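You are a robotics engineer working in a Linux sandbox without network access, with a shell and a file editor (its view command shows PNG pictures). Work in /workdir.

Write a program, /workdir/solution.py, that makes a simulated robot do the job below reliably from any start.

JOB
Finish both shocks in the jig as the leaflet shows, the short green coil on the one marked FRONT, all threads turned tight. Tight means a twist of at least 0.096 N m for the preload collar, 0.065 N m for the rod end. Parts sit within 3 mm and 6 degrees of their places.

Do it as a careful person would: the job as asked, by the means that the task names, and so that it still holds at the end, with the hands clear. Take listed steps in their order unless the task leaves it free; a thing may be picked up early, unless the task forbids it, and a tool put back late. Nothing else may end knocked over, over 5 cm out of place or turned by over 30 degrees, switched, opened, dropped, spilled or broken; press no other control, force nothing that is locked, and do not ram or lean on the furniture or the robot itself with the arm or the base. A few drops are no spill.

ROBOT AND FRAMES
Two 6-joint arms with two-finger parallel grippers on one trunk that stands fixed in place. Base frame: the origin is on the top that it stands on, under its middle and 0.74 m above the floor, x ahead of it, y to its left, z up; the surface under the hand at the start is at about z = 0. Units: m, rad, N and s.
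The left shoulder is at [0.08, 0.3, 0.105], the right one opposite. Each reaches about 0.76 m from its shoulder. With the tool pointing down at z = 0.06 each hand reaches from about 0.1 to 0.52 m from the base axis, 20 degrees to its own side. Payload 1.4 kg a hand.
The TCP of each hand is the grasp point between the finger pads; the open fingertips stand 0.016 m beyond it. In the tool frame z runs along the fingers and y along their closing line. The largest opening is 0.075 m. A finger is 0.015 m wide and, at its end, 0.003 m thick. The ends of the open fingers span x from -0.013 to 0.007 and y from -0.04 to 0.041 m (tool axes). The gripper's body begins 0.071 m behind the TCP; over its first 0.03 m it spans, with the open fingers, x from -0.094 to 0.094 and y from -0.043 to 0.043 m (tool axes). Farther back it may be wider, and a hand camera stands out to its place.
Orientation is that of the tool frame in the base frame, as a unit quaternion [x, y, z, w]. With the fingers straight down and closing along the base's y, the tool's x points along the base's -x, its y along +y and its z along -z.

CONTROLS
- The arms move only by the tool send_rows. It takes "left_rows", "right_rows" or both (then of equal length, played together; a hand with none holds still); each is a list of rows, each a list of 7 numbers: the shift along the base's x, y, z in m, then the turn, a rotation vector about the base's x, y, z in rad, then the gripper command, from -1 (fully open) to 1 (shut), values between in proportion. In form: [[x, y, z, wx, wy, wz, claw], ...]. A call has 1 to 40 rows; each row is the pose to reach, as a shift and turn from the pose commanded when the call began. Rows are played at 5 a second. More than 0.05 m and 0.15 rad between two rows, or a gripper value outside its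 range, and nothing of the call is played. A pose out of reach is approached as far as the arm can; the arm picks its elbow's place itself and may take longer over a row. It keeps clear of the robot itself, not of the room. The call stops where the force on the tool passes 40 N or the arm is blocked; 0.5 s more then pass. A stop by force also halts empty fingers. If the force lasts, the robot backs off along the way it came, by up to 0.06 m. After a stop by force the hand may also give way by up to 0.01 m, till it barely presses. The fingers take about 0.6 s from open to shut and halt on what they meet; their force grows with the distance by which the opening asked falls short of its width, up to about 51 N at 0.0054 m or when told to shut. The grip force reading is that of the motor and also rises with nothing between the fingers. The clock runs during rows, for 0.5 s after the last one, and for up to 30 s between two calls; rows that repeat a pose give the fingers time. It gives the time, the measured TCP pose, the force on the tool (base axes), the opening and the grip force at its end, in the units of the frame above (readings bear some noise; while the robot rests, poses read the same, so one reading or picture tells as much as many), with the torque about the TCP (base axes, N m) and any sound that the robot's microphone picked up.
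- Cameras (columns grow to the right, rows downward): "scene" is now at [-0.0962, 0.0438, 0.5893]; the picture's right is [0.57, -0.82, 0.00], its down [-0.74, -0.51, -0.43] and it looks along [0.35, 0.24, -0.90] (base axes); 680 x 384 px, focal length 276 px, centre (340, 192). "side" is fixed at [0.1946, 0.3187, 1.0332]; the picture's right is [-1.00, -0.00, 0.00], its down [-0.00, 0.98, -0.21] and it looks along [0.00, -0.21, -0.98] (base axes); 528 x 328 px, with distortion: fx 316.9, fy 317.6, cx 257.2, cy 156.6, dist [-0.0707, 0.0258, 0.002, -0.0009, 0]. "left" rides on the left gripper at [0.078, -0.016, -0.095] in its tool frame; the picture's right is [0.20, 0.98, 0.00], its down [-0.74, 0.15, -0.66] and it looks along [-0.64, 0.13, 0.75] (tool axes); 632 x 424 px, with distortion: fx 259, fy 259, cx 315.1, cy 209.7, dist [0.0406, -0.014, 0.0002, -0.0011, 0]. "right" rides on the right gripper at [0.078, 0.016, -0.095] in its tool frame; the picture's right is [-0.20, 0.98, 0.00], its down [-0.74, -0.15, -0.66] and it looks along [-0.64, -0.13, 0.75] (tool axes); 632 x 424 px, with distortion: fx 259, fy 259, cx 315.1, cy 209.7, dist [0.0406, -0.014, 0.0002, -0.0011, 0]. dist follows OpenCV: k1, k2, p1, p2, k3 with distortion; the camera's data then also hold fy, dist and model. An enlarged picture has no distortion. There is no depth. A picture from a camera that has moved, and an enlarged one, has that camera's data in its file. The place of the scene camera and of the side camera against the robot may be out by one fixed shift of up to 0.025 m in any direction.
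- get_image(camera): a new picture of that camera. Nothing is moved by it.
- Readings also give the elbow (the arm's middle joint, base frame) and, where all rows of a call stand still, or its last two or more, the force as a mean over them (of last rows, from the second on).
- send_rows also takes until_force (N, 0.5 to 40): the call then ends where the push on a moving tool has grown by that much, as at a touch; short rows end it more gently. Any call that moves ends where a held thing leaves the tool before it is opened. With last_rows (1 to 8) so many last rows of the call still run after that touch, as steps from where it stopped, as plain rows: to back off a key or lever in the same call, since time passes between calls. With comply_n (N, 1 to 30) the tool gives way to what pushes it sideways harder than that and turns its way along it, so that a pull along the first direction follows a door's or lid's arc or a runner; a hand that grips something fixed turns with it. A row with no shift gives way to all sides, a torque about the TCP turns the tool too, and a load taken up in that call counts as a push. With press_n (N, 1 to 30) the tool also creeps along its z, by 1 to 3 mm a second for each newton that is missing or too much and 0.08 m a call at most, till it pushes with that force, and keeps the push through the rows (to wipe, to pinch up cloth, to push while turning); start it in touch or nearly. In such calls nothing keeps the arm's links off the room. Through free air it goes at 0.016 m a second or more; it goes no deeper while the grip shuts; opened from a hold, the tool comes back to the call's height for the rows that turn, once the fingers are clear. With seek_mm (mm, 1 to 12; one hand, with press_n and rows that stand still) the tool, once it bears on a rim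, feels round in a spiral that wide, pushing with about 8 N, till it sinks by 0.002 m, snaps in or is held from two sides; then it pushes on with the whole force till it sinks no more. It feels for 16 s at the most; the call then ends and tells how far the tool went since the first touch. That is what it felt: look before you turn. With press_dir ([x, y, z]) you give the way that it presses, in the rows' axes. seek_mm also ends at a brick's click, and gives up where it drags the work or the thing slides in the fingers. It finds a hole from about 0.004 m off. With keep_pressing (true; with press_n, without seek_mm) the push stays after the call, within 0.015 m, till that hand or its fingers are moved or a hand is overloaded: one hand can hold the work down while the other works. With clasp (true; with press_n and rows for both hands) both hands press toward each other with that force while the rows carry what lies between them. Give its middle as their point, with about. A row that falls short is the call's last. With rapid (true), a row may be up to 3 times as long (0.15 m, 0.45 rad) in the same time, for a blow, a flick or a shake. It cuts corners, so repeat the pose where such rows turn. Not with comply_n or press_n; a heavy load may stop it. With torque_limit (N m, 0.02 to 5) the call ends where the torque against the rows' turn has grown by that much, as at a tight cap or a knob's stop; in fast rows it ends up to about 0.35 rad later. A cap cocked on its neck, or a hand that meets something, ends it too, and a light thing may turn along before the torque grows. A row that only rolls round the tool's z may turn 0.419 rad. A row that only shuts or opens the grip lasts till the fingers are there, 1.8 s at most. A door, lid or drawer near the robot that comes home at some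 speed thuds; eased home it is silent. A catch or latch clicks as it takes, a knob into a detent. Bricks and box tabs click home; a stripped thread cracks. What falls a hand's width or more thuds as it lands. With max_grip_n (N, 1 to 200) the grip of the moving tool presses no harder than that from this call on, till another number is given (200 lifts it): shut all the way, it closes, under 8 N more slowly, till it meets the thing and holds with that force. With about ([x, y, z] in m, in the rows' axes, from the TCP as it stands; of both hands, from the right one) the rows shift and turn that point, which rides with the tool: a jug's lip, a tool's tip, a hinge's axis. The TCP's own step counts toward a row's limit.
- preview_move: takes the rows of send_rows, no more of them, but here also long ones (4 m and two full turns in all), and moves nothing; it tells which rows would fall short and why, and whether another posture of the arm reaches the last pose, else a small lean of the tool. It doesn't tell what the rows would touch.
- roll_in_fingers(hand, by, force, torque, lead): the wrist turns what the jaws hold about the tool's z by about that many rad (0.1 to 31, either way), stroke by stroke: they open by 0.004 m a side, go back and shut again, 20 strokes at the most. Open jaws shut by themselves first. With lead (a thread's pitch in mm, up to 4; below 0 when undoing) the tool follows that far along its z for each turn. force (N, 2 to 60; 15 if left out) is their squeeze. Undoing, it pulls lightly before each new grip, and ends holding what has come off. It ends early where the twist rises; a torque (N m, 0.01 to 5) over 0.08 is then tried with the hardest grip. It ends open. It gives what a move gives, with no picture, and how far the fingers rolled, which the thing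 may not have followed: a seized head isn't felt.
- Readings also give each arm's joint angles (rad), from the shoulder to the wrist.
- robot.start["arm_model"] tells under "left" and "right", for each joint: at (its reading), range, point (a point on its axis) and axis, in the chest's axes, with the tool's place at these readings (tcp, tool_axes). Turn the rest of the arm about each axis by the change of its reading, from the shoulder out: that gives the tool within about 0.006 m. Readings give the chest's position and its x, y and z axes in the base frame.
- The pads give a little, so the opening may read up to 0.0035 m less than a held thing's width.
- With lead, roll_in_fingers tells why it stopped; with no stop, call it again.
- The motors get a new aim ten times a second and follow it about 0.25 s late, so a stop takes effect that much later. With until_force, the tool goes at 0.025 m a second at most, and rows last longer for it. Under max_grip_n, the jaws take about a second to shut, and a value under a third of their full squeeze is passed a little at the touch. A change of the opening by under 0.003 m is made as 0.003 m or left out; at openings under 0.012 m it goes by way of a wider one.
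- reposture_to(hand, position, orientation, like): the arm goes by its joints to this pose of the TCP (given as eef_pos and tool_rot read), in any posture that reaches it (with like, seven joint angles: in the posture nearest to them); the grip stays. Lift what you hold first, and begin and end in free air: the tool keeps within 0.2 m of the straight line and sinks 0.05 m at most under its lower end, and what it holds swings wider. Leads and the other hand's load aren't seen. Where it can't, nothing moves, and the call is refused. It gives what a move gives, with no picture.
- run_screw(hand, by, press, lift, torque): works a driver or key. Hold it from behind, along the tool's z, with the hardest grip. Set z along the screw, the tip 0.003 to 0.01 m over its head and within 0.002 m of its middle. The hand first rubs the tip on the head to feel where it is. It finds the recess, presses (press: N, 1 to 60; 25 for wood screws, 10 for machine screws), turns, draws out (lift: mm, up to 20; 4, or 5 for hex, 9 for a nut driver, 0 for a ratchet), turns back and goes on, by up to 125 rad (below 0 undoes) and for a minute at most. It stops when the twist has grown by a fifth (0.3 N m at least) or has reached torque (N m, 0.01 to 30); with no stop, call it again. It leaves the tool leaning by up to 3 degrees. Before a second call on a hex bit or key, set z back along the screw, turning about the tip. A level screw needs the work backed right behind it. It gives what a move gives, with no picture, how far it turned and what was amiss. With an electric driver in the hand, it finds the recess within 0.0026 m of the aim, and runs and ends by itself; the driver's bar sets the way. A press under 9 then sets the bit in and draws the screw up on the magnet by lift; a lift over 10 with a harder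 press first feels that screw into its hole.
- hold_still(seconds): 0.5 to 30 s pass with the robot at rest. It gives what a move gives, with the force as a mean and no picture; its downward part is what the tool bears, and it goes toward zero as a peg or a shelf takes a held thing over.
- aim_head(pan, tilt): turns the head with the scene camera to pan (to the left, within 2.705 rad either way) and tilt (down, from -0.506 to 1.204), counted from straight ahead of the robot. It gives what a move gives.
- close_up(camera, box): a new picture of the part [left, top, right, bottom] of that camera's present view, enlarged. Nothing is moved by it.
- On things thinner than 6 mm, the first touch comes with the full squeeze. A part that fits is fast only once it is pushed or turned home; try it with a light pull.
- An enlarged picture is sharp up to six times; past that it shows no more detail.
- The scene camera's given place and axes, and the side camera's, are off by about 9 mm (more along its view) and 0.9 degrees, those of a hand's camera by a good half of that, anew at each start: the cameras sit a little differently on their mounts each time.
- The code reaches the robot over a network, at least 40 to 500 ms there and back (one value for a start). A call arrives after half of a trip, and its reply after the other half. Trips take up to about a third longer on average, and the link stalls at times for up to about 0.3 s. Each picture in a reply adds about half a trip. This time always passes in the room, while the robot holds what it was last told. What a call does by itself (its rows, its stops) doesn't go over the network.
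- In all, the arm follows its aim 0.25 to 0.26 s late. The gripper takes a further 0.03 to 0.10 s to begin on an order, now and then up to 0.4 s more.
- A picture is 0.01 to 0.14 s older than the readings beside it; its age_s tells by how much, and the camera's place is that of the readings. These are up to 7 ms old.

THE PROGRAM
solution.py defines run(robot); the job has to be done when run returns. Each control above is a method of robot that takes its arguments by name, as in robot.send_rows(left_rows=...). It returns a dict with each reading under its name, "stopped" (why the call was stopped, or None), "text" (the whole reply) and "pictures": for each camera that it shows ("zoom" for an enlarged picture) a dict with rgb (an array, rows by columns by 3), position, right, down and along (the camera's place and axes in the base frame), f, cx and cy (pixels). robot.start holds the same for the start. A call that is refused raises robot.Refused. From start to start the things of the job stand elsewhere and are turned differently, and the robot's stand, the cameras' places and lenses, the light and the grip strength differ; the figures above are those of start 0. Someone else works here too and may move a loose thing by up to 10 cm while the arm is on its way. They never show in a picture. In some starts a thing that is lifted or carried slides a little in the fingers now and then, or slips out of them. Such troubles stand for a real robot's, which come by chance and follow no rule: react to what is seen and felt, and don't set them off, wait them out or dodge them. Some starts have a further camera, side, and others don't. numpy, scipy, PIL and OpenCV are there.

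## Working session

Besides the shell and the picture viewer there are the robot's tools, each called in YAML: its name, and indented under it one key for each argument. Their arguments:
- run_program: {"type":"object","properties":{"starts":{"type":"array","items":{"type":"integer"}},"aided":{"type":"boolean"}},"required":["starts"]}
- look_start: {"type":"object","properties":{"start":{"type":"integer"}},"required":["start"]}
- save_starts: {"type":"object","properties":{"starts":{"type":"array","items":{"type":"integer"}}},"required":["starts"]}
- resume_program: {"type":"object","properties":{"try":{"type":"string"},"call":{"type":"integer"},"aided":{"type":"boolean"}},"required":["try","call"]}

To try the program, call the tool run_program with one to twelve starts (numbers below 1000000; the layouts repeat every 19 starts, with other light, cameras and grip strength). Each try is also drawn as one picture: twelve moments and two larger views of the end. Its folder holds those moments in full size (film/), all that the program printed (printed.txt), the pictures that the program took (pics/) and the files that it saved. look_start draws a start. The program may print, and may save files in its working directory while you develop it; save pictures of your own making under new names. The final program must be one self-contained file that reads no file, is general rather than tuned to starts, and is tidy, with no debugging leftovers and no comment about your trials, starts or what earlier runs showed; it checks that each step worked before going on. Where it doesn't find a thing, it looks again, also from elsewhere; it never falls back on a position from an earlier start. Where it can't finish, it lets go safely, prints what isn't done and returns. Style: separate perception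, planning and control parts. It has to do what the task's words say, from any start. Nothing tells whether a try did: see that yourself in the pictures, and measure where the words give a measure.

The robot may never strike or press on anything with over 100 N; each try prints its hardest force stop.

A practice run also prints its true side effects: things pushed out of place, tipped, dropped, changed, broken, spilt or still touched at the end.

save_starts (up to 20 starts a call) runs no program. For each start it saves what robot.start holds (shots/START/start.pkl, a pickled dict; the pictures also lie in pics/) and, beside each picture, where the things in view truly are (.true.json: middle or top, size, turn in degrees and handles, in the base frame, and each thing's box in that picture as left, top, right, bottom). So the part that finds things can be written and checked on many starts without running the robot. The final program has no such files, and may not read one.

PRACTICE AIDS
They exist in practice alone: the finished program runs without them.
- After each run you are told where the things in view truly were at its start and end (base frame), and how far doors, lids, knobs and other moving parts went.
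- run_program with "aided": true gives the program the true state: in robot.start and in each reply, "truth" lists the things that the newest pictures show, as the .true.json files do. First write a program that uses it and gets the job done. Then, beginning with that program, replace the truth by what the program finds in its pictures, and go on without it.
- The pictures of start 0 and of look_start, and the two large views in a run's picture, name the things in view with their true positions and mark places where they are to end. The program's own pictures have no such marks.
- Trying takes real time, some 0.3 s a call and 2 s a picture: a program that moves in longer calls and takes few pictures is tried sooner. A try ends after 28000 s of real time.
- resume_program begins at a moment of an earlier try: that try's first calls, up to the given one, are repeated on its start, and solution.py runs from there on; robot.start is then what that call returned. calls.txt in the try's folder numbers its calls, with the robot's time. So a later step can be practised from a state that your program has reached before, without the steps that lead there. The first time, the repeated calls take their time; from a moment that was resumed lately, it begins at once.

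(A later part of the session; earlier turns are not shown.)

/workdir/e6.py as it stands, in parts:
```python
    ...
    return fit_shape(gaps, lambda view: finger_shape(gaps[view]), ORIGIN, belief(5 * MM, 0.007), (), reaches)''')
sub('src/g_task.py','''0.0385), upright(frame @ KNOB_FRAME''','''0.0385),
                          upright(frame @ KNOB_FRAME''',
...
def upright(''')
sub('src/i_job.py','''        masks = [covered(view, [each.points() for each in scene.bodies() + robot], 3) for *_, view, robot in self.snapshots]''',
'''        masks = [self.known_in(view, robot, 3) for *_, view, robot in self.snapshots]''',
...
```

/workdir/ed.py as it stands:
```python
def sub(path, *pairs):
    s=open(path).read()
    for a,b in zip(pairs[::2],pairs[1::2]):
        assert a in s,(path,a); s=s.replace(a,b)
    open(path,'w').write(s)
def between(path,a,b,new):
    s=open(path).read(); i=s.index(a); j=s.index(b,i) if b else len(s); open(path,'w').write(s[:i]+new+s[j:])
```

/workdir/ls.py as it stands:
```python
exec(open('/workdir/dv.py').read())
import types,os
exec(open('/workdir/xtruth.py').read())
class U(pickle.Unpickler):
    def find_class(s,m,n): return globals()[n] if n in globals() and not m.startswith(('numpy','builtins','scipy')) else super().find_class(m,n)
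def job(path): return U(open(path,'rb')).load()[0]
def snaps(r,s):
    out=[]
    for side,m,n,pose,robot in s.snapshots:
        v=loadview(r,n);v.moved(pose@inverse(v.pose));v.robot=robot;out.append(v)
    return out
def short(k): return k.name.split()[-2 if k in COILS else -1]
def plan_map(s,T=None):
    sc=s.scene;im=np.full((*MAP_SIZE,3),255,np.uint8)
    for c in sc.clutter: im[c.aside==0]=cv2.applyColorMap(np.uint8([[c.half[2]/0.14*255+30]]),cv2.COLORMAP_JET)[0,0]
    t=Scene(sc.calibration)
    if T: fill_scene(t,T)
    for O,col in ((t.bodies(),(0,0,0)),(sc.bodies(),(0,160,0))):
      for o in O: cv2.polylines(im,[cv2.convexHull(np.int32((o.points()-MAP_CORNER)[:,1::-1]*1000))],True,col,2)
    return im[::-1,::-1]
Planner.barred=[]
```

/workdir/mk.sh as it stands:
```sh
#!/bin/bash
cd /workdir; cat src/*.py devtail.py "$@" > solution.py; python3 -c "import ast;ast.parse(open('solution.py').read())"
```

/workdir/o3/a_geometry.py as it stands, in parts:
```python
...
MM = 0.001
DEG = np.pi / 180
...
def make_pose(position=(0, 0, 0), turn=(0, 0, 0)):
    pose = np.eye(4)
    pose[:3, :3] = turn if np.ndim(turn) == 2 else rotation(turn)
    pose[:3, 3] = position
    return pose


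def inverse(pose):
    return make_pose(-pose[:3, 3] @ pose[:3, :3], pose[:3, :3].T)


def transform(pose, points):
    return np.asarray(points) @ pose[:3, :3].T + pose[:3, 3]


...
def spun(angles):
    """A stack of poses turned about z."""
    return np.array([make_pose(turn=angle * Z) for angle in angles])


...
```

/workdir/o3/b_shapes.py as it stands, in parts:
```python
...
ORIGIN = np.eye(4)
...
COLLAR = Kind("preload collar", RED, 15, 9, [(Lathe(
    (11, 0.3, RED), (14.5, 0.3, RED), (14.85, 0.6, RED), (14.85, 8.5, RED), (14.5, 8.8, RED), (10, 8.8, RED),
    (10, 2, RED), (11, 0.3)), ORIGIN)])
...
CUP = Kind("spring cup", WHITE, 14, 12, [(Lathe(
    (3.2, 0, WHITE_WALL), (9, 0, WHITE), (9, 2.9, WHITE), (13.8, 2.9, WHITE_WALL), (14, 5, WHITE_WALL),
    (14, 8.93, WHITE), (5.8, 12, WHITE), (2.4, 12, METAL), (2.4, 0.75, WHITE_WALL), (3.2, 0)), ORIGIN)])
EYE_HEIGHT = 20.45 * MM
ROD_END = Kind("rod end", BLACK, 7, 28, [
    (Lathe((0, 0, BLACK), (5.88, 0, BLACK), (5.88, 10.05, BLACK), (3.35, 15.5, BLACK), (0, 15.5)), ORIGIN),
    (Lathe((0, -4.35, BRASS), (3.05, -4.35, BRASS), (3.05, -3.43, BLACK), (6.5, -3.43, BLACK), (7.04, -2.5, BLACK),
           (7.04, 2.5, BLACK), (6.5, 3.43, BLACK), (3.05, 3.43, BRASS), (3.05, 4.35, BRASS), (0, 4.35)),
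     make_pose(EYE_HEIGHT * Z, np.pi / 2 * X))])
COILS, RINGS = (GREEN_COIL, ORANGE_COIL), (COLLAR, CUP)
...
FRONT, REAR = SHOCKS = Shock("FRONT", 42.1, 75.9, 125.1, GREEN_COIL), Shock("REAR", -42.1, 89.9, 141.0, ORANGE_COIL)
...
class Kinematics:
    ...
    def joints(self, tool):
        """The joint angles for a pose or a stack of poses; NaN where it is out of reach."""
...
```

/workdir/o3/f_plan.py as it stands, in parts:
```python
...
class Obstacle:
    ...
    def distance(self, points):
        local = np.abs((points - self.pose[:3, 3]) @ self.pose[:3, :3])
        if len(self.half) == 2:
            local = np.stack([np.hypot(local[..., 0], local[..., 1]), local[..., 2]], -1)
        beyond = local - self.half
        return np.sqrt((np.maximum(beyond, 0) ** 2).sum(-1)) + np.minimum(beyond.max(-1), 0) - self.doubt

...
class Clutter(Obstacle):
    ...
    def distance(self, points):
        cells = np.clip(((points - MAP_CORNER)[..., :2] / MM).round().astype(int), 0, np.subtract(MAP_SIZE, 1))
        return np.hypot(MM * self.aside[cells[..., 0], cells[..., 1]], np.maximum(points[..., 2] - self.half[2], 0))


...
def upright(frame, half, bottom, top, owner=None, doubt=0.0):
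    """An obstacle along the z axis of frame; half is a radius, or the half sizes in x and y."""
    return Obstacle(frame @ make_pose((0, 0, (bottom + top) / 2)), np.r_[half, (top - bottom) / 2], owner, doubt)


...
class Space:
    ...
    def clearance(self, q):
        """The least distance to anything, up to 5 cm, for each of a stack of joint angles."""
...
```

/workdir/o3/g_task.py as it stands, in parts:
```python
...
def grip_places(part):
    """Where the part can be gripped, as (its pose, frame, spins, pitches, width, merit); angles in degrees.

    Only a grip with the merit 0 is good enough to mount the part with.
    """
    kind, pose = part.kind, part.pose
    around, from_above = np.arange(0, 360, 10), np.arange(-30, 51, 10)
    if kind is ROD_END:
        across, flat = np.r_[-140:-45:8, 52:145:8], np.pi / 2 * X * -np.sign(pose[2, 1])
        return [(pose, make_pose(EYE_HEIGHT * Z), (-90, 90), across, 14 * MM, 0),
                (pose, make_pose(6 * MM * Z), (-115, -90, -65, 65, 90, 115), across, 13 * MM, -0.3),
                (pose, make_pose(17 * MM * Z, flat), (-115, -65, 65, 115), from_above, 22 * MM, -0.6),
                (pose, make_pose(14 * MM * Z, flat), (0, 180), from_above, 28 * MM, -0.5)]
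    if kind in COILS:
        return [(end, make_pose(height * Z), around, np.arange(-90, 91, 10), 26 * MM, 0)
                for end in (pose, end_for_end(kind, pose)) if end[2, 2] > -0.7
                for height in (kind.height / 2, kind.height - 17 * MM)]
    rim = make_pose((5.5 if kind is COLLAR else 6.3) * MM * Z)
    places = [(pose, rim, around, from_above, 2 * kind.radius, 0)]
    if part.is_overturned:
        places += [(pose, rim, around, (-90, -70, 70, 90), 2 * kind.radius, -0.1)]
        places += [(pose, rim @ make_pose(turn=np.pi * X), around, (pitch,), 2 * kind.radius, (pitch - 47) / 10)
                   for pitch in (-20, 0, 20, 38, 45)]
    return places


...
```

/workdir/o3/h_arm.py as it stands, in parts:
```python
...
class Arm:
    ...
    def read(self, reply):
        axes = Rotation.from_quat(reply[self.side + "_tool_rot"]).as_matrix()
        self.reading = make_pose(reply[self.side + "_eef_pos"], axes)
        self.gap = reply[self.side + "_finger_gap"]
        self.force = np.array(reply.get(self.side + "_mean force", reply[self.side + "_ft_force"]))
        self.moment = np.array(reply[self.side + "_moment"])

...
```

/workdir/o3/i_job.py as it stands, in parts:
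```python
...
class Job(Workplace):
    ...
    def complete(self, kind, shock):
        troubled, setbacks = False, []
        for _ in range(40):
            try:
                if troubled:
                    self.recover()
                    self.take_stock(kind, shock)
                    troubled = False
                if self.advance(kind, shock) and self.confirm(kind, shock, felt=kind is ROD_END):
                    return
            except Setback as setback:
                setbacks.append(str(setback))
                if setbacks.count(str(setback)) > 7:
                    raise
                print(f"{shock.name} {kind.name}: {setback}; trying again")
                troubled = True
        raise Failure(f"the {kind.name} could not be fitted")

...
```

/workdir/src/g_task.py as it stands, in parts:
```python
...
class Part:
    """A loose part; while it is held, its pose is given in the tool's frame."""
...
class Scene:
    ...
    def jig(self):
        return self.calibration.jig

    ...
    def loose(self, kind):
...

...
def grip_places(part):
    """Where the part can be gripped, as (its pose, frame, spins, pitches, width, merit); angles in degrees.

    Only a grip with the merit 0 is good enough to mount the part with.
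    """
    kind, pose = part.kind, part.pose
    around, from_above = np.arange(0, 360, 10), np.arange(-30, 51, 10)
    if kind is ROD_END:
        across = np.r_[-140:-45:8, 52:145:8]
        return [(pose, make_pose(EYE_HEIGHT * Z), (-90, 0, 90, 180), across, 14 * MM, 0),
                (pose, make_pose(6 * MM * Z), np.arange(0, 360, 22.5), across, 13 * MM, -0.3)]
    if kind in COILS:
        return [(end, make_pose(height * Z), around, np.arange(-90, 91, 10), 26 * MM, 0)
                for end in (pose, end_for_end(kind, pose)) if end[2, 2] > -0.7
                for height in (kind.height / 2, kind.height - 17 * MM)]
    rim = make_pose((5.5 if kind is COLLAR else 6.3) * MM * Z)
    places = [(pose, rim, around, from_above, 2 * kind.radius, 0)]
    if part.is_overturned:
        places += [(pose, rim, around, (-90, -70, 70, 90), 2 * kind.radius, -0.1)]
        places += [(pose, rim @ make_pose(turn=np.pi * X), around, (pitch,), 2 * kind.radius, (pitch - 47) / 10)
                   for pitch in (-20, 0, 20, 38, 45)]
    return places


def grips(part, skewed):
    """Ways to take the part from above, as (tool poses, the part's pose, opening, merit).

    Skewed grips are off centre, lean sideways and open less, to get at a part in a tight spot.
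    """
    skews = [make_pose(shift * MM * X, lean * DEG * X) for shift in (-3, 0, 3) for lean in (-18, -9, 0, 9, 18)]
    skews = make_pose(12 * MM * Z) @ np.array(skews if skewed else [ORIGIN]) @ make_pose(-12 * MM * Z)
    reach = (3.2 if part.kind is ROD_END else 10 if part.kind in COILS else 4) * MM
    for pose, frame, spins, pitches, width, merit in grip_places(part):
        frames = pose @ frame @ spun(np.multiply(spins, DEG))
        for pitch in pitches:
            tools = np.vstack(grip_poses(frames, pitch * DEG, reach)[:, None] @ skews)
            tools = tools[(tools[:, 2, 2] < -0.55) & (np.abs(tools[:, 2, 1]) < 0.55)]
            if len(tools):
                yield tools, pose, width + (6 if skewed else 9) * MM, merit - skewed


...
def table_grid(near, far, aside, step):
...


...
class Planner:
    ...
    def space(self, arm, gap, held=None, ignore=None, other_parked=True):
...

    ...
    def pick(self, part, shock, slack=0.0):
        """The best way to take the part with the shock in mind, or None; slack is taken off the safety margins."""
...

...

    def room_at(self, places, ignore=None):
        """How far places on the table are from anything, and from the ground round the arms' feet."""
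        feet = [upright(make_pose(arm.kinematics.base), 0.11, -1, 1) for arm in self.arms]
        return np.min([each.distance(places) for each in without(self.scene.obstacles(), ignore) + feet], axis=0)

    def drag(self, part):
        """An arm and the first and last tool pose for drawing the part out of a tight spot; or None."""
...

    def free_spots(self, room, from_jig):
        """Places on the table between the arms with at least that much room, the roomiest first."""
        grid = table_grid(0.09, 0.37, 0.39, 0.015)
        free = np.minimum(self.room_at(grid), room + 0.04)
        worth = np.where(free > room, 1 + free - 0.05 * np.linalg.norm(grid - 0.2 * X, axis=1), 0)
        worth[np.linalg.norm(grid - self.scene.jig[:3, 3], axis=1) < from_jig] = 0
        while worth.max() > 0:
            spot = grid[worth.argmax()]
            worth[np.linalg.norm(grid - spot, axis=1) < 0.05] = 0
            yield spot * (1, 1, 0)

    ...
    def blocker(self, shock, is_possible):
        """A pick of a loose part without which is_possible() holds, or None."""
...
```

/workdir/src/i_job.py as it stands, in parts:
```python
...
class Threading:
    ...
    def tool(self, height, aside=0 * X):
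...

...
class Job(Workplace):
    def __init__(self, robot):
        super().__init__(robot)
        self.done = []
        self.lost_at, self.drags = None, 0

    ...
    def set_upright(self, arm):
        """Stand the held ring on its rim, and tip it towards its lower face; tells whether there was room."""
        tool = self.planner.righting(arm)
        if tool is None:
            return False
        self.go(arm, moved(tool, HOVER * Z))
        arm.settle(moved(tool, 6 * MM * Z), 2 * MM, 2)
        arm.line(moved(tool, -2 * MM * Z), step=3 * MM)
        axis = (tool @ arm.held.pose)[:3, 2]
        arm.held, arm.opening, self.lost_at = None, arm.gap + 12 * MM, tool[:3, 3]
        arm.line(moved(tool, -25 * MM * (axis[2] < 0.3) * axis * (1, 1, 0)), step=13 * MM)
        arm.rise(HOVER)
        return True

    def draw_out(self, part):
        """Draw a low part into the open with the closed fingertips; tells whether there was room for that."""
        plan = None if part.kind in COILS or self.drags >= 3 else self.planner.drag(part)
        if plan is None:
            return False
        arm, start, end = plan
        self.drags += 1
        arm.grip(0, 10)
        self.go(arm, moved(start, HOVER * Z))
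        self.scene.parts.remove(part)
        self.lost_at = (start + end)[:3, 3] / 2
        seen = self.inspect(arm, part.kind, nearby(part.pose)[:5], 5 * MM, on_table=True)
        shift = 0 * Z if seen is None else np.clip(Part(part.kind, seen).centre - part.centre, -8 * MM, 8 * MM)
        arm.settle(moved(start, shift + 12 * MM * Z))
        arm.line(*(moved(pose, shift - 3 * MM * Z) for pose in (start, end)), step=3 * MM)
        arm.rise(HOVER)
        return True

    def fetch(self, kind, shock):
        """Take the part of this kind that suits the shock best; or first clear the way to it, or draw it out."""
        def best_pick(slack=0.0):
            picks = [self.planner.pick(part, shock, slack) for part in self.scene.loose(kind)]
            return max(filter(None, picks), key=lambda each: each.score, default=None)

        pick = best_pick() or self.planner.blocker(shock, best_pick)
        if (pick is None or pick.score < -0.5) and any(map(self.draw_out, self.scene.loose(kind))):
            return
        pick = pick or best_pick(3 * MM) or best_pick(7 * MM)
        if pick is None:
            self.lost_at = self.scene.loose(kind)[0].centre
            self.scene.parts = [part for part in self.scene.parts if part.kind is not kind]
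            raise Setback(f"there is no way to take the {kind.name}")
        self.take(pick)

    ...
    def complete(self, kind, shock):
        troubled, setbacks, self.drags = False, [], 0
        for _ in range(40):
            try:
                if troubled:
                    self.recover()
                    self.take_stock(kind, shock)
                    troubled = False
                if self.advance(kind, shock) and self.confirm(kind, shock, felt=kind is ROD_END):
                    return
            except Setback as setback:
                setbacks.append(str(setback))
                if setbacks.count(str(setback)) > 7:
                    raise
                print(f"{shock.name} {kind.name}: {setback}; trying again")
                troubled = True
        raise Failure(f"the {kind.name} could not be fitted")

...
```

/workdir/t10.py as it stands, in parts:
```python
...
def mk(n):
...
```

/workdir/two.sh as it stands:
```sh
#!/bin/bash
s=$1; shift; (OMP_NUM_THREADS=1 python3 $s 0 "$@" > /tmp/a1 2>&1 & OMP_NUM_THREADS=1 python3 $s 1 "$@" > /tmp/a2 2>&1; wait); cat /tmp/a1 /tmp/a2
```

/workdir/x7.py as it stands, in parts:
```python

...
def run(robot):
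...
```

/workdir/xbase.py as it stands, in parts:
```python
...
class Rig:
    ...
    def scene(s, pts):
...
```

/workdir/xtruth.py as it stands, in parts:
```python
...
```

run_program:
  starts: [63,120,82,74]
  aided: true

```text
start 63: the program ran to its end; ended at 158 s after 107 calls; force stops 0; side effects: none; picture: runs/041_start63/film.png
truly, at the start (base frame, m): short green coil middle [0.23, -0.138, 0.042], turned -79.0 degrees; spring cup middle [0.349, -0.126, 0.006], turned 154.0 degrees; long orange coil middle [0.307, 0.175, 0.05], turned -117.0 degrees; spring cup middle [0.313, 0.301, 0.006], turned -99.0 degrees; preload collar middle [0.252, 0.009, 0.005], turned 72.0 degrees; rod end middle [0.344, -0.01, 0.006], turned 35.0 degrees; preload collar middle [0.177, 0.214, 0.005], turned -10.0 degrees; rod end middle [0.366, 0.235, 0.006], turned 89.0 degrees; stripped gear middle [0.309, -0.335, 0.02], turned -90.0 degrees; gear board middle [0.265, -0.335, 0.011], turned -90.0 degrees; peg board middle [0.285, 0.188, 0.01], turned -90.0 degrees; new gear middle [0.221, -0.335, 0.02], turned -90.0 degrees; mug middle [0.57, 0.4, 0.048], turned 130.0 degrees; leaflet middle [0.529, -0.5, 0.133], turned -90.0 degrees; peg board middle [0.198, -0.172, 0.01], turned -79.0 degrees; leaflet middle [0.534, -0.008, 0.133], turned -87.0 degrees
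truly, at the end (base frame, m): short green coil middle [0.23, -0.138, 0.042], turned -79.0 degrees; spring cup middle [0.349, -0.126, 0.006], turned 154.0 degrees; long orange coil middle [0.307, 0.175, 0.05], turned -117.0 degrees; spring cup middle [0.313, 0.301, 0.006], turned -99.0 degrees; preload collar middle [0.252, 0.009, 0.005], turned 72.0 degrees; rod end middle [0.343, -0.012, 0.006], turned 35.0 degrees; preload collar middle [0.177, 0.214, 0.005], turned -10.0 degrees; rod end middle [0.366, 0.235, 0.006], turned 89.0 degrees; stripped gear middle [0.309, -0.335, 0.02], turned -90.0 degrees; new gear middle [0.221, -0.335, 0.02], turned -90.0 degrees; gear board middle [0.265, -0.335, 0.011], turned -90.0 degrees; peg board middle [0.285, 0.188, 0.01], turned -90.0 degrees; peg board middle [0.198, -0.172, 0.01], turned -79.0 degrees; leaflet middle [0.529, -0.5, 0.133], turned -90.0 degrees; mug middle [0.57, 0.4, 0.048], turned 130.0 degrees; scrap tray middle [0.332, -0.67, 0.012], turned -90.0 degrees
rod end [34. 37. 34.] [-3. -2.  0.] [ 0.99 -0.14] []

start 120: the program ran to its end; ended at 167 s after 101 calls; force stops 0; side effects: none; picture: runs/041_start120/film.png
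truly, at the start (base frame, m): short green coil middle [0.23, -0.138, 0.042], turned -79.0 degrees; spring cup middle [0.349, -0.126, 0.006], turned 154.0 degrees; long orange coil middle [0.307, 0.175, 0.05], turned -117.0 degrees; spring cup middle [0.313, 0.301, 0.006], turned -99.0 degrees; preload collar middle [0.252, 0.009, 0.005], turned 72.0 degrees; rod end middle [0.344, -0.01, 0.006], turned 35.0 degrees; preload collar middle [0.177, 0.214, 0.005], turned -10.0 degrees; rod end middle [0.366, 0.235, 0.006], turned 89.0 degrees; stripped gear middle [0.309, -0.335, 0.02], turned -90.0 degrees; gear board middle [0.265, -0.335, 0.011], turned -90.0 degrees; peg board middle [0.285, 0.188, 0.01], turned -90.0 degrees; mug middle [0.57, 0.4, 0.048], turned 130.0 degrees; leaflet middle [0.529, -0.5, 0.133], turned -90.0 degrees; peg board middle [0.198, -0.172, 0.01], turned -79.0 degrees; leaflet middle [0.534, -0.008, 0.133], turned -87.0 degrees; scrap tray middle [0.332, -0.67, 0.012], turned -90.0 degrees
truly, at the end (base frame, m): short green coil middle [0.23, -0.138, 0.042], turned -79.0 degrees; spring cup middle [0.349, -0.126, 0.006], turned 154.0 degrees; long orange coil middle [0.307, 0.175, 0.05], turned -117.0 degrees; spring cup middle [0.313, 0.301, 0.006], turned -99.0 degrees; preload collar middle [0.252, 0.009, 0.005], turned 72.0 degrees; rod end middle [0.343, -0.012, 0.006], turned 35.0 degrees; preload collar middle [0.177, 0.214, 0.005], turned -10.0 degrees; rod end middle [0.366, 0.235, 0.006], turned 89.0 degrees; stripped gear middle [0.309, -0.335, 0.02], turned -90.0 degrees; gear board middle [0.265, -0.335, 0.011], turned -90.0 degrees; peg board middle [0.285, 0.188, 0.01], turned -90.0 degrees; peg board middle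 [0.198, -0.172, 0.01], turned -79.0 degrees; leaflet middle [0.529, -0.5, 0.133], turned -90.0 degrees; mug middle [0.57, 0.4, 0.048], turned 130.0 degrees; scrap tray middle [0.332, -0.67, 0.012], turned -90.0 degrees; leaflet middle [0.534, -0.008, 0.133], turned -87.0 degrees
rod end [34. 37. 34.] [-0. -1.  3.] [ 0.99 -0.16] []

start 82: the program ran to its end; ended at 147 s after 104 calls; force stops 0; side effects: none; picture: runs/041_start82/film.png
truly, at the start (base frame, m): short green coil middle [0.23, -0.138, 0.042], turned -79.0 degrees; spring cup middle [0.349, -0.126, 0.006], turned 154.0 degrees; long orange coil middle [0.307, 0.175, 0.05], turned -117.0 degrees; spring cup middle [0.313, 0.301, 0.006], turned -99.0 degrees; preload collar middle [0.252, 0.009, 0.005], turned 72.0 degrees; rod end middle [0.344, -0.01, 0.006], turned 35.0 degrees; preload collar middle [0.177, 0.214, 0.005], turned -10.0 degrees; rod end middle [0.366, 0.235, 0.006], turned 89.0 degrees; stripped gear middle [0.309, -0.335, 0.02], turned -90.0 degrees; gear board middle [0.265, -0.335, 0.011], turned -90.0 degrees; peg board middle [0.285, 0.188, 0.01], turned -90.0 degrees; new gear middle [0.221, -0.335, 0.02], turned -90.0 degrees; mug middle [0.57, 0.4, 0.048], turned 130.0 degrees; leaflet middle [0.529, -0.5, 0.133], turned -90.0 degrees; peg board middle [0.198, -0.172, 0.01], turned -79.0 degrees; leaflet middle [0.534, -0.008, 0.133], turned -87.0 degrees
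truly, at the end (base frame, m): short green coil middle [0.23, -0.138, 0.042], turned -79.0 degrees; spring cup middle [0.349, -0.126, 0.006], turned 154.0 degrees; long orange coil middle [0.307, 0.175, 0.05], turned -117.0 degrees; spring cup middle [0.313, 0.301, 0.006], turned -99.0 degrees; preload collar middle [0.252, 0.009, 0.005], turned 72.0 degrees; rod end middle [0.344, -0.011, 0.006], turned 34.0 degrees; preload collar middle [0.177, 0.214, 0.005], turned -10.0 degrees; rod end middle [0.366, 0.235, 0.006], turned 89.0 degrees; stripped gear middle [0.309, -0.335, 0.02], turned -90.0 degrees; new gear middle [0.221, -0.335, 0.02], turned -90.0 degrees; gear board middle [0.265, -0.335, 0.011], turned -90.0 degrees; peg board middle [0.285, 0.188, 0.01], turned -90.0 degrees; peg board middle [0.198, -0.172, 0.01], turned -79.0 degrees; leaflet middle [0.529, -0.5, 0.133], turned -90.0 degrees; mug middle [0.57, 0.4, 0.048], turned 130.0 degrees; scrap tray middle [0.332, -0.67, 0.012], turned -90.0 degrees
rod end [42. 26. 34.] [5. 0. 1.] [ 0.98 -0.22] []

start 74: the program ran to its end; ended at 152 s after 102 calls; force stops 0; side effects: none; picture: runs/041_start74/film.png
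truly, at the start (base frame, m): short green coil middle [0.321, -0.183, 0.042], turned 151.0 degrees; spring cup middle [0.341, -0.072, 0.006], turned 138.0 degrees; long orange coil middle [0.211, 0.24, 0.013], turned -21.0 degrees; spring cup middle [0.171, -0.089, 0.006], turned -58.0 degrees; preload collar middle [0.242, 0.035, 0.005], turned -136.0 degrees; rod end middle [0.365, -0.013, 0.006], turned -172.0 degrees; preload collar middle [0.359, 0.107, 0.005], turned -95.0 degrees; rod end middle [0.25, -0.055, 0.006], turned -114.0 degrees; stripped gear middle [0.309, -0.335, 0.02], turned -90.0 degrees; gear board middle [0.265, -0.335, 0.011], turned -90.0 degrees; peg board middle [0.294, -0.173, 0.01], turned -83.0 degrees; new gear middle [0.221, -0.335, 0.02], turned -90.0 degrees; mug middle [0.57, 0.4, 0.048], turned 130.0 degrees; leaflet middle [0.529, -0.5, 0.133], turned -90.0 degrees; leaflet middle [0.526, 0.054, 0.133], turned -90.0 degrees; peg board middle [0.155, 0.144, 0.01], turned -110.0 degrees
truly, at the end (base frame, m): short green coil middle [0.321, -0.183, 0.042], turned 151.0 degrees; spring cup middle [0.341, -0.072, 0.006], turned 138.0 degrees; long orange coil middle [0.211, 0.24, 0.013], turned -21.0 degrees; spring cup middle [0.171, -0.089, 0.006], turned -58.0 degrees; preload collar middle [0.242, 0.035, 0.005], turned -136.0 degrees; rod end middle [0.384, -0.004, 0.006], turned 161.0 degrees; preload collar middle [0.359, 0.107, 0.005], turned -95.0 degrees; rod end middle [0.25, -0.055, 0.006], turned -114.0 degrees; stripped gear middle [0.309, -0.335, 0.02], turned -90.0 degrees; new gear middle [0.221, -0.335, 0.02], turned -90.0 degrees; gear board middle [0.265, -0.335, 0.011], turned -90.0 degrees; peg board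 middle [0.294, -0.173, 0.01], turned -83.0 degrees; peg board middle [0.155, 0.144, 0.01], turned -110.0 degrees; leaflet middle [0.529, -0.5, 0.133], turned -90.0 degrees; mug middle [0.57, 0.4, 0.048], turned 130.0 degrees; leaflet middle [0.526, 0.054, 0.133], turned -90.0 degrees
rod end [17. 44. 34.] [24.  4. -1.] [ 0.98 -0.17] []
```

```bash
cd /workdir; cat > t46.py <<'E'
import sys
a=sys.argv[1:];__name__='x'
exec(open('t10.py').read())
sc,pl,T=mk((6,13)[int(a[0])])
for kind,m in ((COLLAR,0),(CUP,2)):
  sc.mounted={s:list(s.seats)[:m] for s in SHOCKS};out=[]
  for x,y in ((42,0),(42,-15),(42,15),(52,0),(55,-42),(55,42),(42,-70),(42,70)):
    part=Part(kind,sc.jig@make_pose((x*MM,y*MM,0)));sc.parts=[part]
    p=pl.pick(part,REAR);out.append((x,y,round(float(p.score),1) if p else bool(pl.drag(part))))
  print(kind.name,out,flush=True)
E
timeout 570 ./two.sh t46.py
```

```text
preload collar [(42, 0, 3.2), (42, -15, 0.9), (42, 15, 1.9), (52, 0, 3.7), (55, -42, 3.6), (55, 42, 3.5), (42, -70, 2.4), (42, 70, 2.6)]
spring cup [(42, 0, 3.2), (42, -15, 0.9), (42, 15, 1.9), (52, 0, 3.9), (55, -42, 3.4), (55, 42, 3.4), (42, -70, 1.7), (42, 70, 2.2)]
preload collar [(42, 0, 3.5), (42, -15, 1.5), (42, 15, 2.0), (52, 0, 4.0), (55, -42, 3.8), (55, 42, 3.8), (42, -70, 2.4), (42, 70, 2.6)]
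spring cup [(42, 0, 3.5), (42, -15, 1.1), (42, 15, 0.8), (52, 0, 4.0), (55, -42, 3.6), (55, 42, 3.8), (42, -70, 2.1), (42, 70, 2.5)]
```

```bash
cd /workdir && python3 - <<'E'
exec(open('ed.py').read())
between('src/g_task.py','''    def room_at(self''','''        worth = np.where(free > room''','''    def free_spots(self, room, from_jig):
        """Places on the table between the arms with at least that much room, the roomiest first."""
        grid = table_grid(0.09, 0.37, 0.39, 0.015)
        obstacles = self.scene.obstacles() + [upright(make_pose(arm.kinematics.base), 0.11, -1, 1) for arm in self.arms]
        free = np.minimum(np.min([each.distance(grid) for each in obstacles], axis=0), room + 0.04)
''')
between('src/g_task.py','''        across = np.r_[-140''','''    if kind in COILS:
        return [(end''','''        across, flat = np.r_[-140:-45:8, 52:145:8], np.pi / 2 * X * -np.sign(pose[2, 1])
        return [(pose, make_pose(EYE_HEIGHT * Z), (-90, 0, 90, 180), across, 14 * MM, 0),
                (pose, make_pose(6 * MM * Z), np.arange(0, 360, 22.5), across, 13 * MM, -0.3),
                (pose, make_pose(19 * MM * Z, flat), (-103, -77, 77, 103), from_above, 16 * MM, -0.4),
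                (pose, make_pose(17 * MM * Z, flat), (-115, -65, 65, 115), from_above, 22 * MM, -0.6),
                (pose, make_pose(14 * MM * Z, flat), (0, 180), from_above, 28 * MM, -0.5)]
''')
between('src/g_task.py','''    skews = [make_pose(shift''','''        for pitch in pitches:''','''    reach = (3.2 if part.kind is ROD_END else 10 if part.kind in COILS else 4) * MM
    for pose, frame, spins, pitches, width, merit in grip_places(part):
        leans = [lean for lean in np.arange(-18, 19, 9) * DEG if abs(lean) * width / 2 < 0.75 * reach]
        skews = [make_pose(shift * MM * X, lean * X) for shift in (-3, 0, 3) for lean in leans]
        skews = make_pose(12 * MM * Z) @ np.array(skews if skewed else [ORIGIN]) @ make_pose(-12 * MM * Z)
        frames = pose @ frame @ spun(np.multiply(spins, DEG))
''')
between('src/i_job.py','''    def draw_out(self, part):''','''        if pick is None:
            self.lost_at''','''    def fetch(self, kind, shock):
        """Take the part of this kind that suits the shock best, or else a part that is in the way."""
        def best_pick(slack=0.0):
            picks = [self.planner.pick(part, shock, slack) for part in self.scene.loose(kind)]
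            return max(filter(None, picks), key=lambda each: each.score, default=None)

        pick = best_pick() or self.planner.blocker(shock, best_pick) or best_pick(3 * MM) or best_pick(7 * MM)
''')
sub('src/i_job.py','self.lost_at, self.drags = None, 0','self.lost_at = None','troubled, setbacks, self.drags = False, [], 0','troubled, setbacks = False, []')
E
./mk.sh xtruth.py xjob.py x7.py
cat > t41.py <<'E'
exec(open('ls.py').read())
for r in ['038_start63','039_start63','039_start82','039_start101','039_start120','034_start44'][int(sys.argv[1])::2]:
  s=job(f'runs/{r}/done6.pkl');P=s.planner
  part=s.scene.loose(ROD_END)[0]
  print(r,transform(inverse(s.scene.jig),part.centre)*1000)
  for sl in (0,3):
   t0=time.time();L=sorted(P.picks(part,REAR,{},skewed=True,slack=sl*MM),key=lambda p:-p.score)
   for p in L[:3]:
    a=p.arm;q=a.kinematics.joints(p.tool)
    print(' ',sl,len(L),a.side,round(p.score,2),p.tool[:3,0].round(2),p.tool[:3,2].round(2),round(p.opening*1000),round(P.space(a,p.opening,ignore=part).clearance(q[None])[0]*1000,1),round(time.time()-t0))
   if L: break
E
timeout 570 ./two.sh t41.py
```

```text
038_start63 [ 41.13 -17.35   5.45]
  0 11 left -0.68 [-0.14  0.9  -0.41] [-0.11 -0.42 -0.9 ] 28 0.7 7
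  0 11 left -0.74 [-0.14  0.9  -0.41] [-0.11 -0.42 -0.9 ] 28 0.7 7
  0 11 left -0.83 [-0.13  0.82 -0.56] [-0.08 -0.57 -0.82] 28 0.1 7
039_start82 [ 33.91 -20.47   5.86]
  3 2 right -1.46 [ 0.26 -0.75 -0.6 ] [-0.37  0.5  -0.78] 22 -2.8 6
  3 2 right -1.56 [ 0.26 -0.75 -0.6 ] [-0.37  0.5  -0.78] 22 -2.8 6
039_start120 [ 35.19 -21.72   6.78]
  3 11 right -0.84 [ 0.26 -0.75 -0.61] [-0.38  0.5  -0.78] 22 -2.2 6
  3 11 right -0.86 [ 0.3  -0.84 -0.46] [-0.33  0.36 -0.87] 22 -2.2 6
  3 11 right -0.94 [ 0.3  -0.84 -0.46] [-0.33  0.36 -0.87] 22 -2.2 6
039_start63 [ 40.9  -17.93   5.44]
  0 11 left -0.7 [-0.15  0.9  -0.41] [-0.12 -0.43 -0.9 ] 28 0.7 7
  0 11 left -0.76 [-0.15  0.9  -0.41] [-0.12 -0.43 -0.9 ] 28 0.7 7
  0 11 left -0.85 [-0.14  0.82 -0.56] [-0.09 -0.57 -0.81] 28 0.0 7
039_start101 [ 40.01 -19.94   5.58]
  0 8 left -0.84 [-0.21  0.8  -0.57] [-0.15 -0.6  -0.79] 28 0.9 6
  0 8 left -0.9 [-0.21  0.8  -0.57] [-0.15 -0.6  -0.79] 28 0.9 6
  0 8 right -1.19 [ 0.07 -0.82 -0.57] [-0.34  0.52 -0.78] 28 0.3 6
034_start44 [ 41.44 -20.52   5.92]
  0 17 left -0.71 [-0.16  0.83 -0.54] [-0.11 -0.56 -0.82] 28 0.5 6
  0 17 left -0.77 [-0.16  0.83 -0.54] [-0.11 -0.56 -0.82] 28 0.5 6
  0 17 right -0.82 [ 0.2  -0.71 -0.67] [-0.38  0.58 -0.72] 19 0.4 6
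```

```bash
cd /workdir && grep -c "draw_out\|def drag" src/*.py | grep -v ":0"; awk 'length>120' src/*.py; ./mk.sh xtruth.py xjob.py x7.py; df -h /workdir | tail -1; du -sh runs
```

```text
/dev/vda        252G   15G   67G  18% /
13G	runs
```

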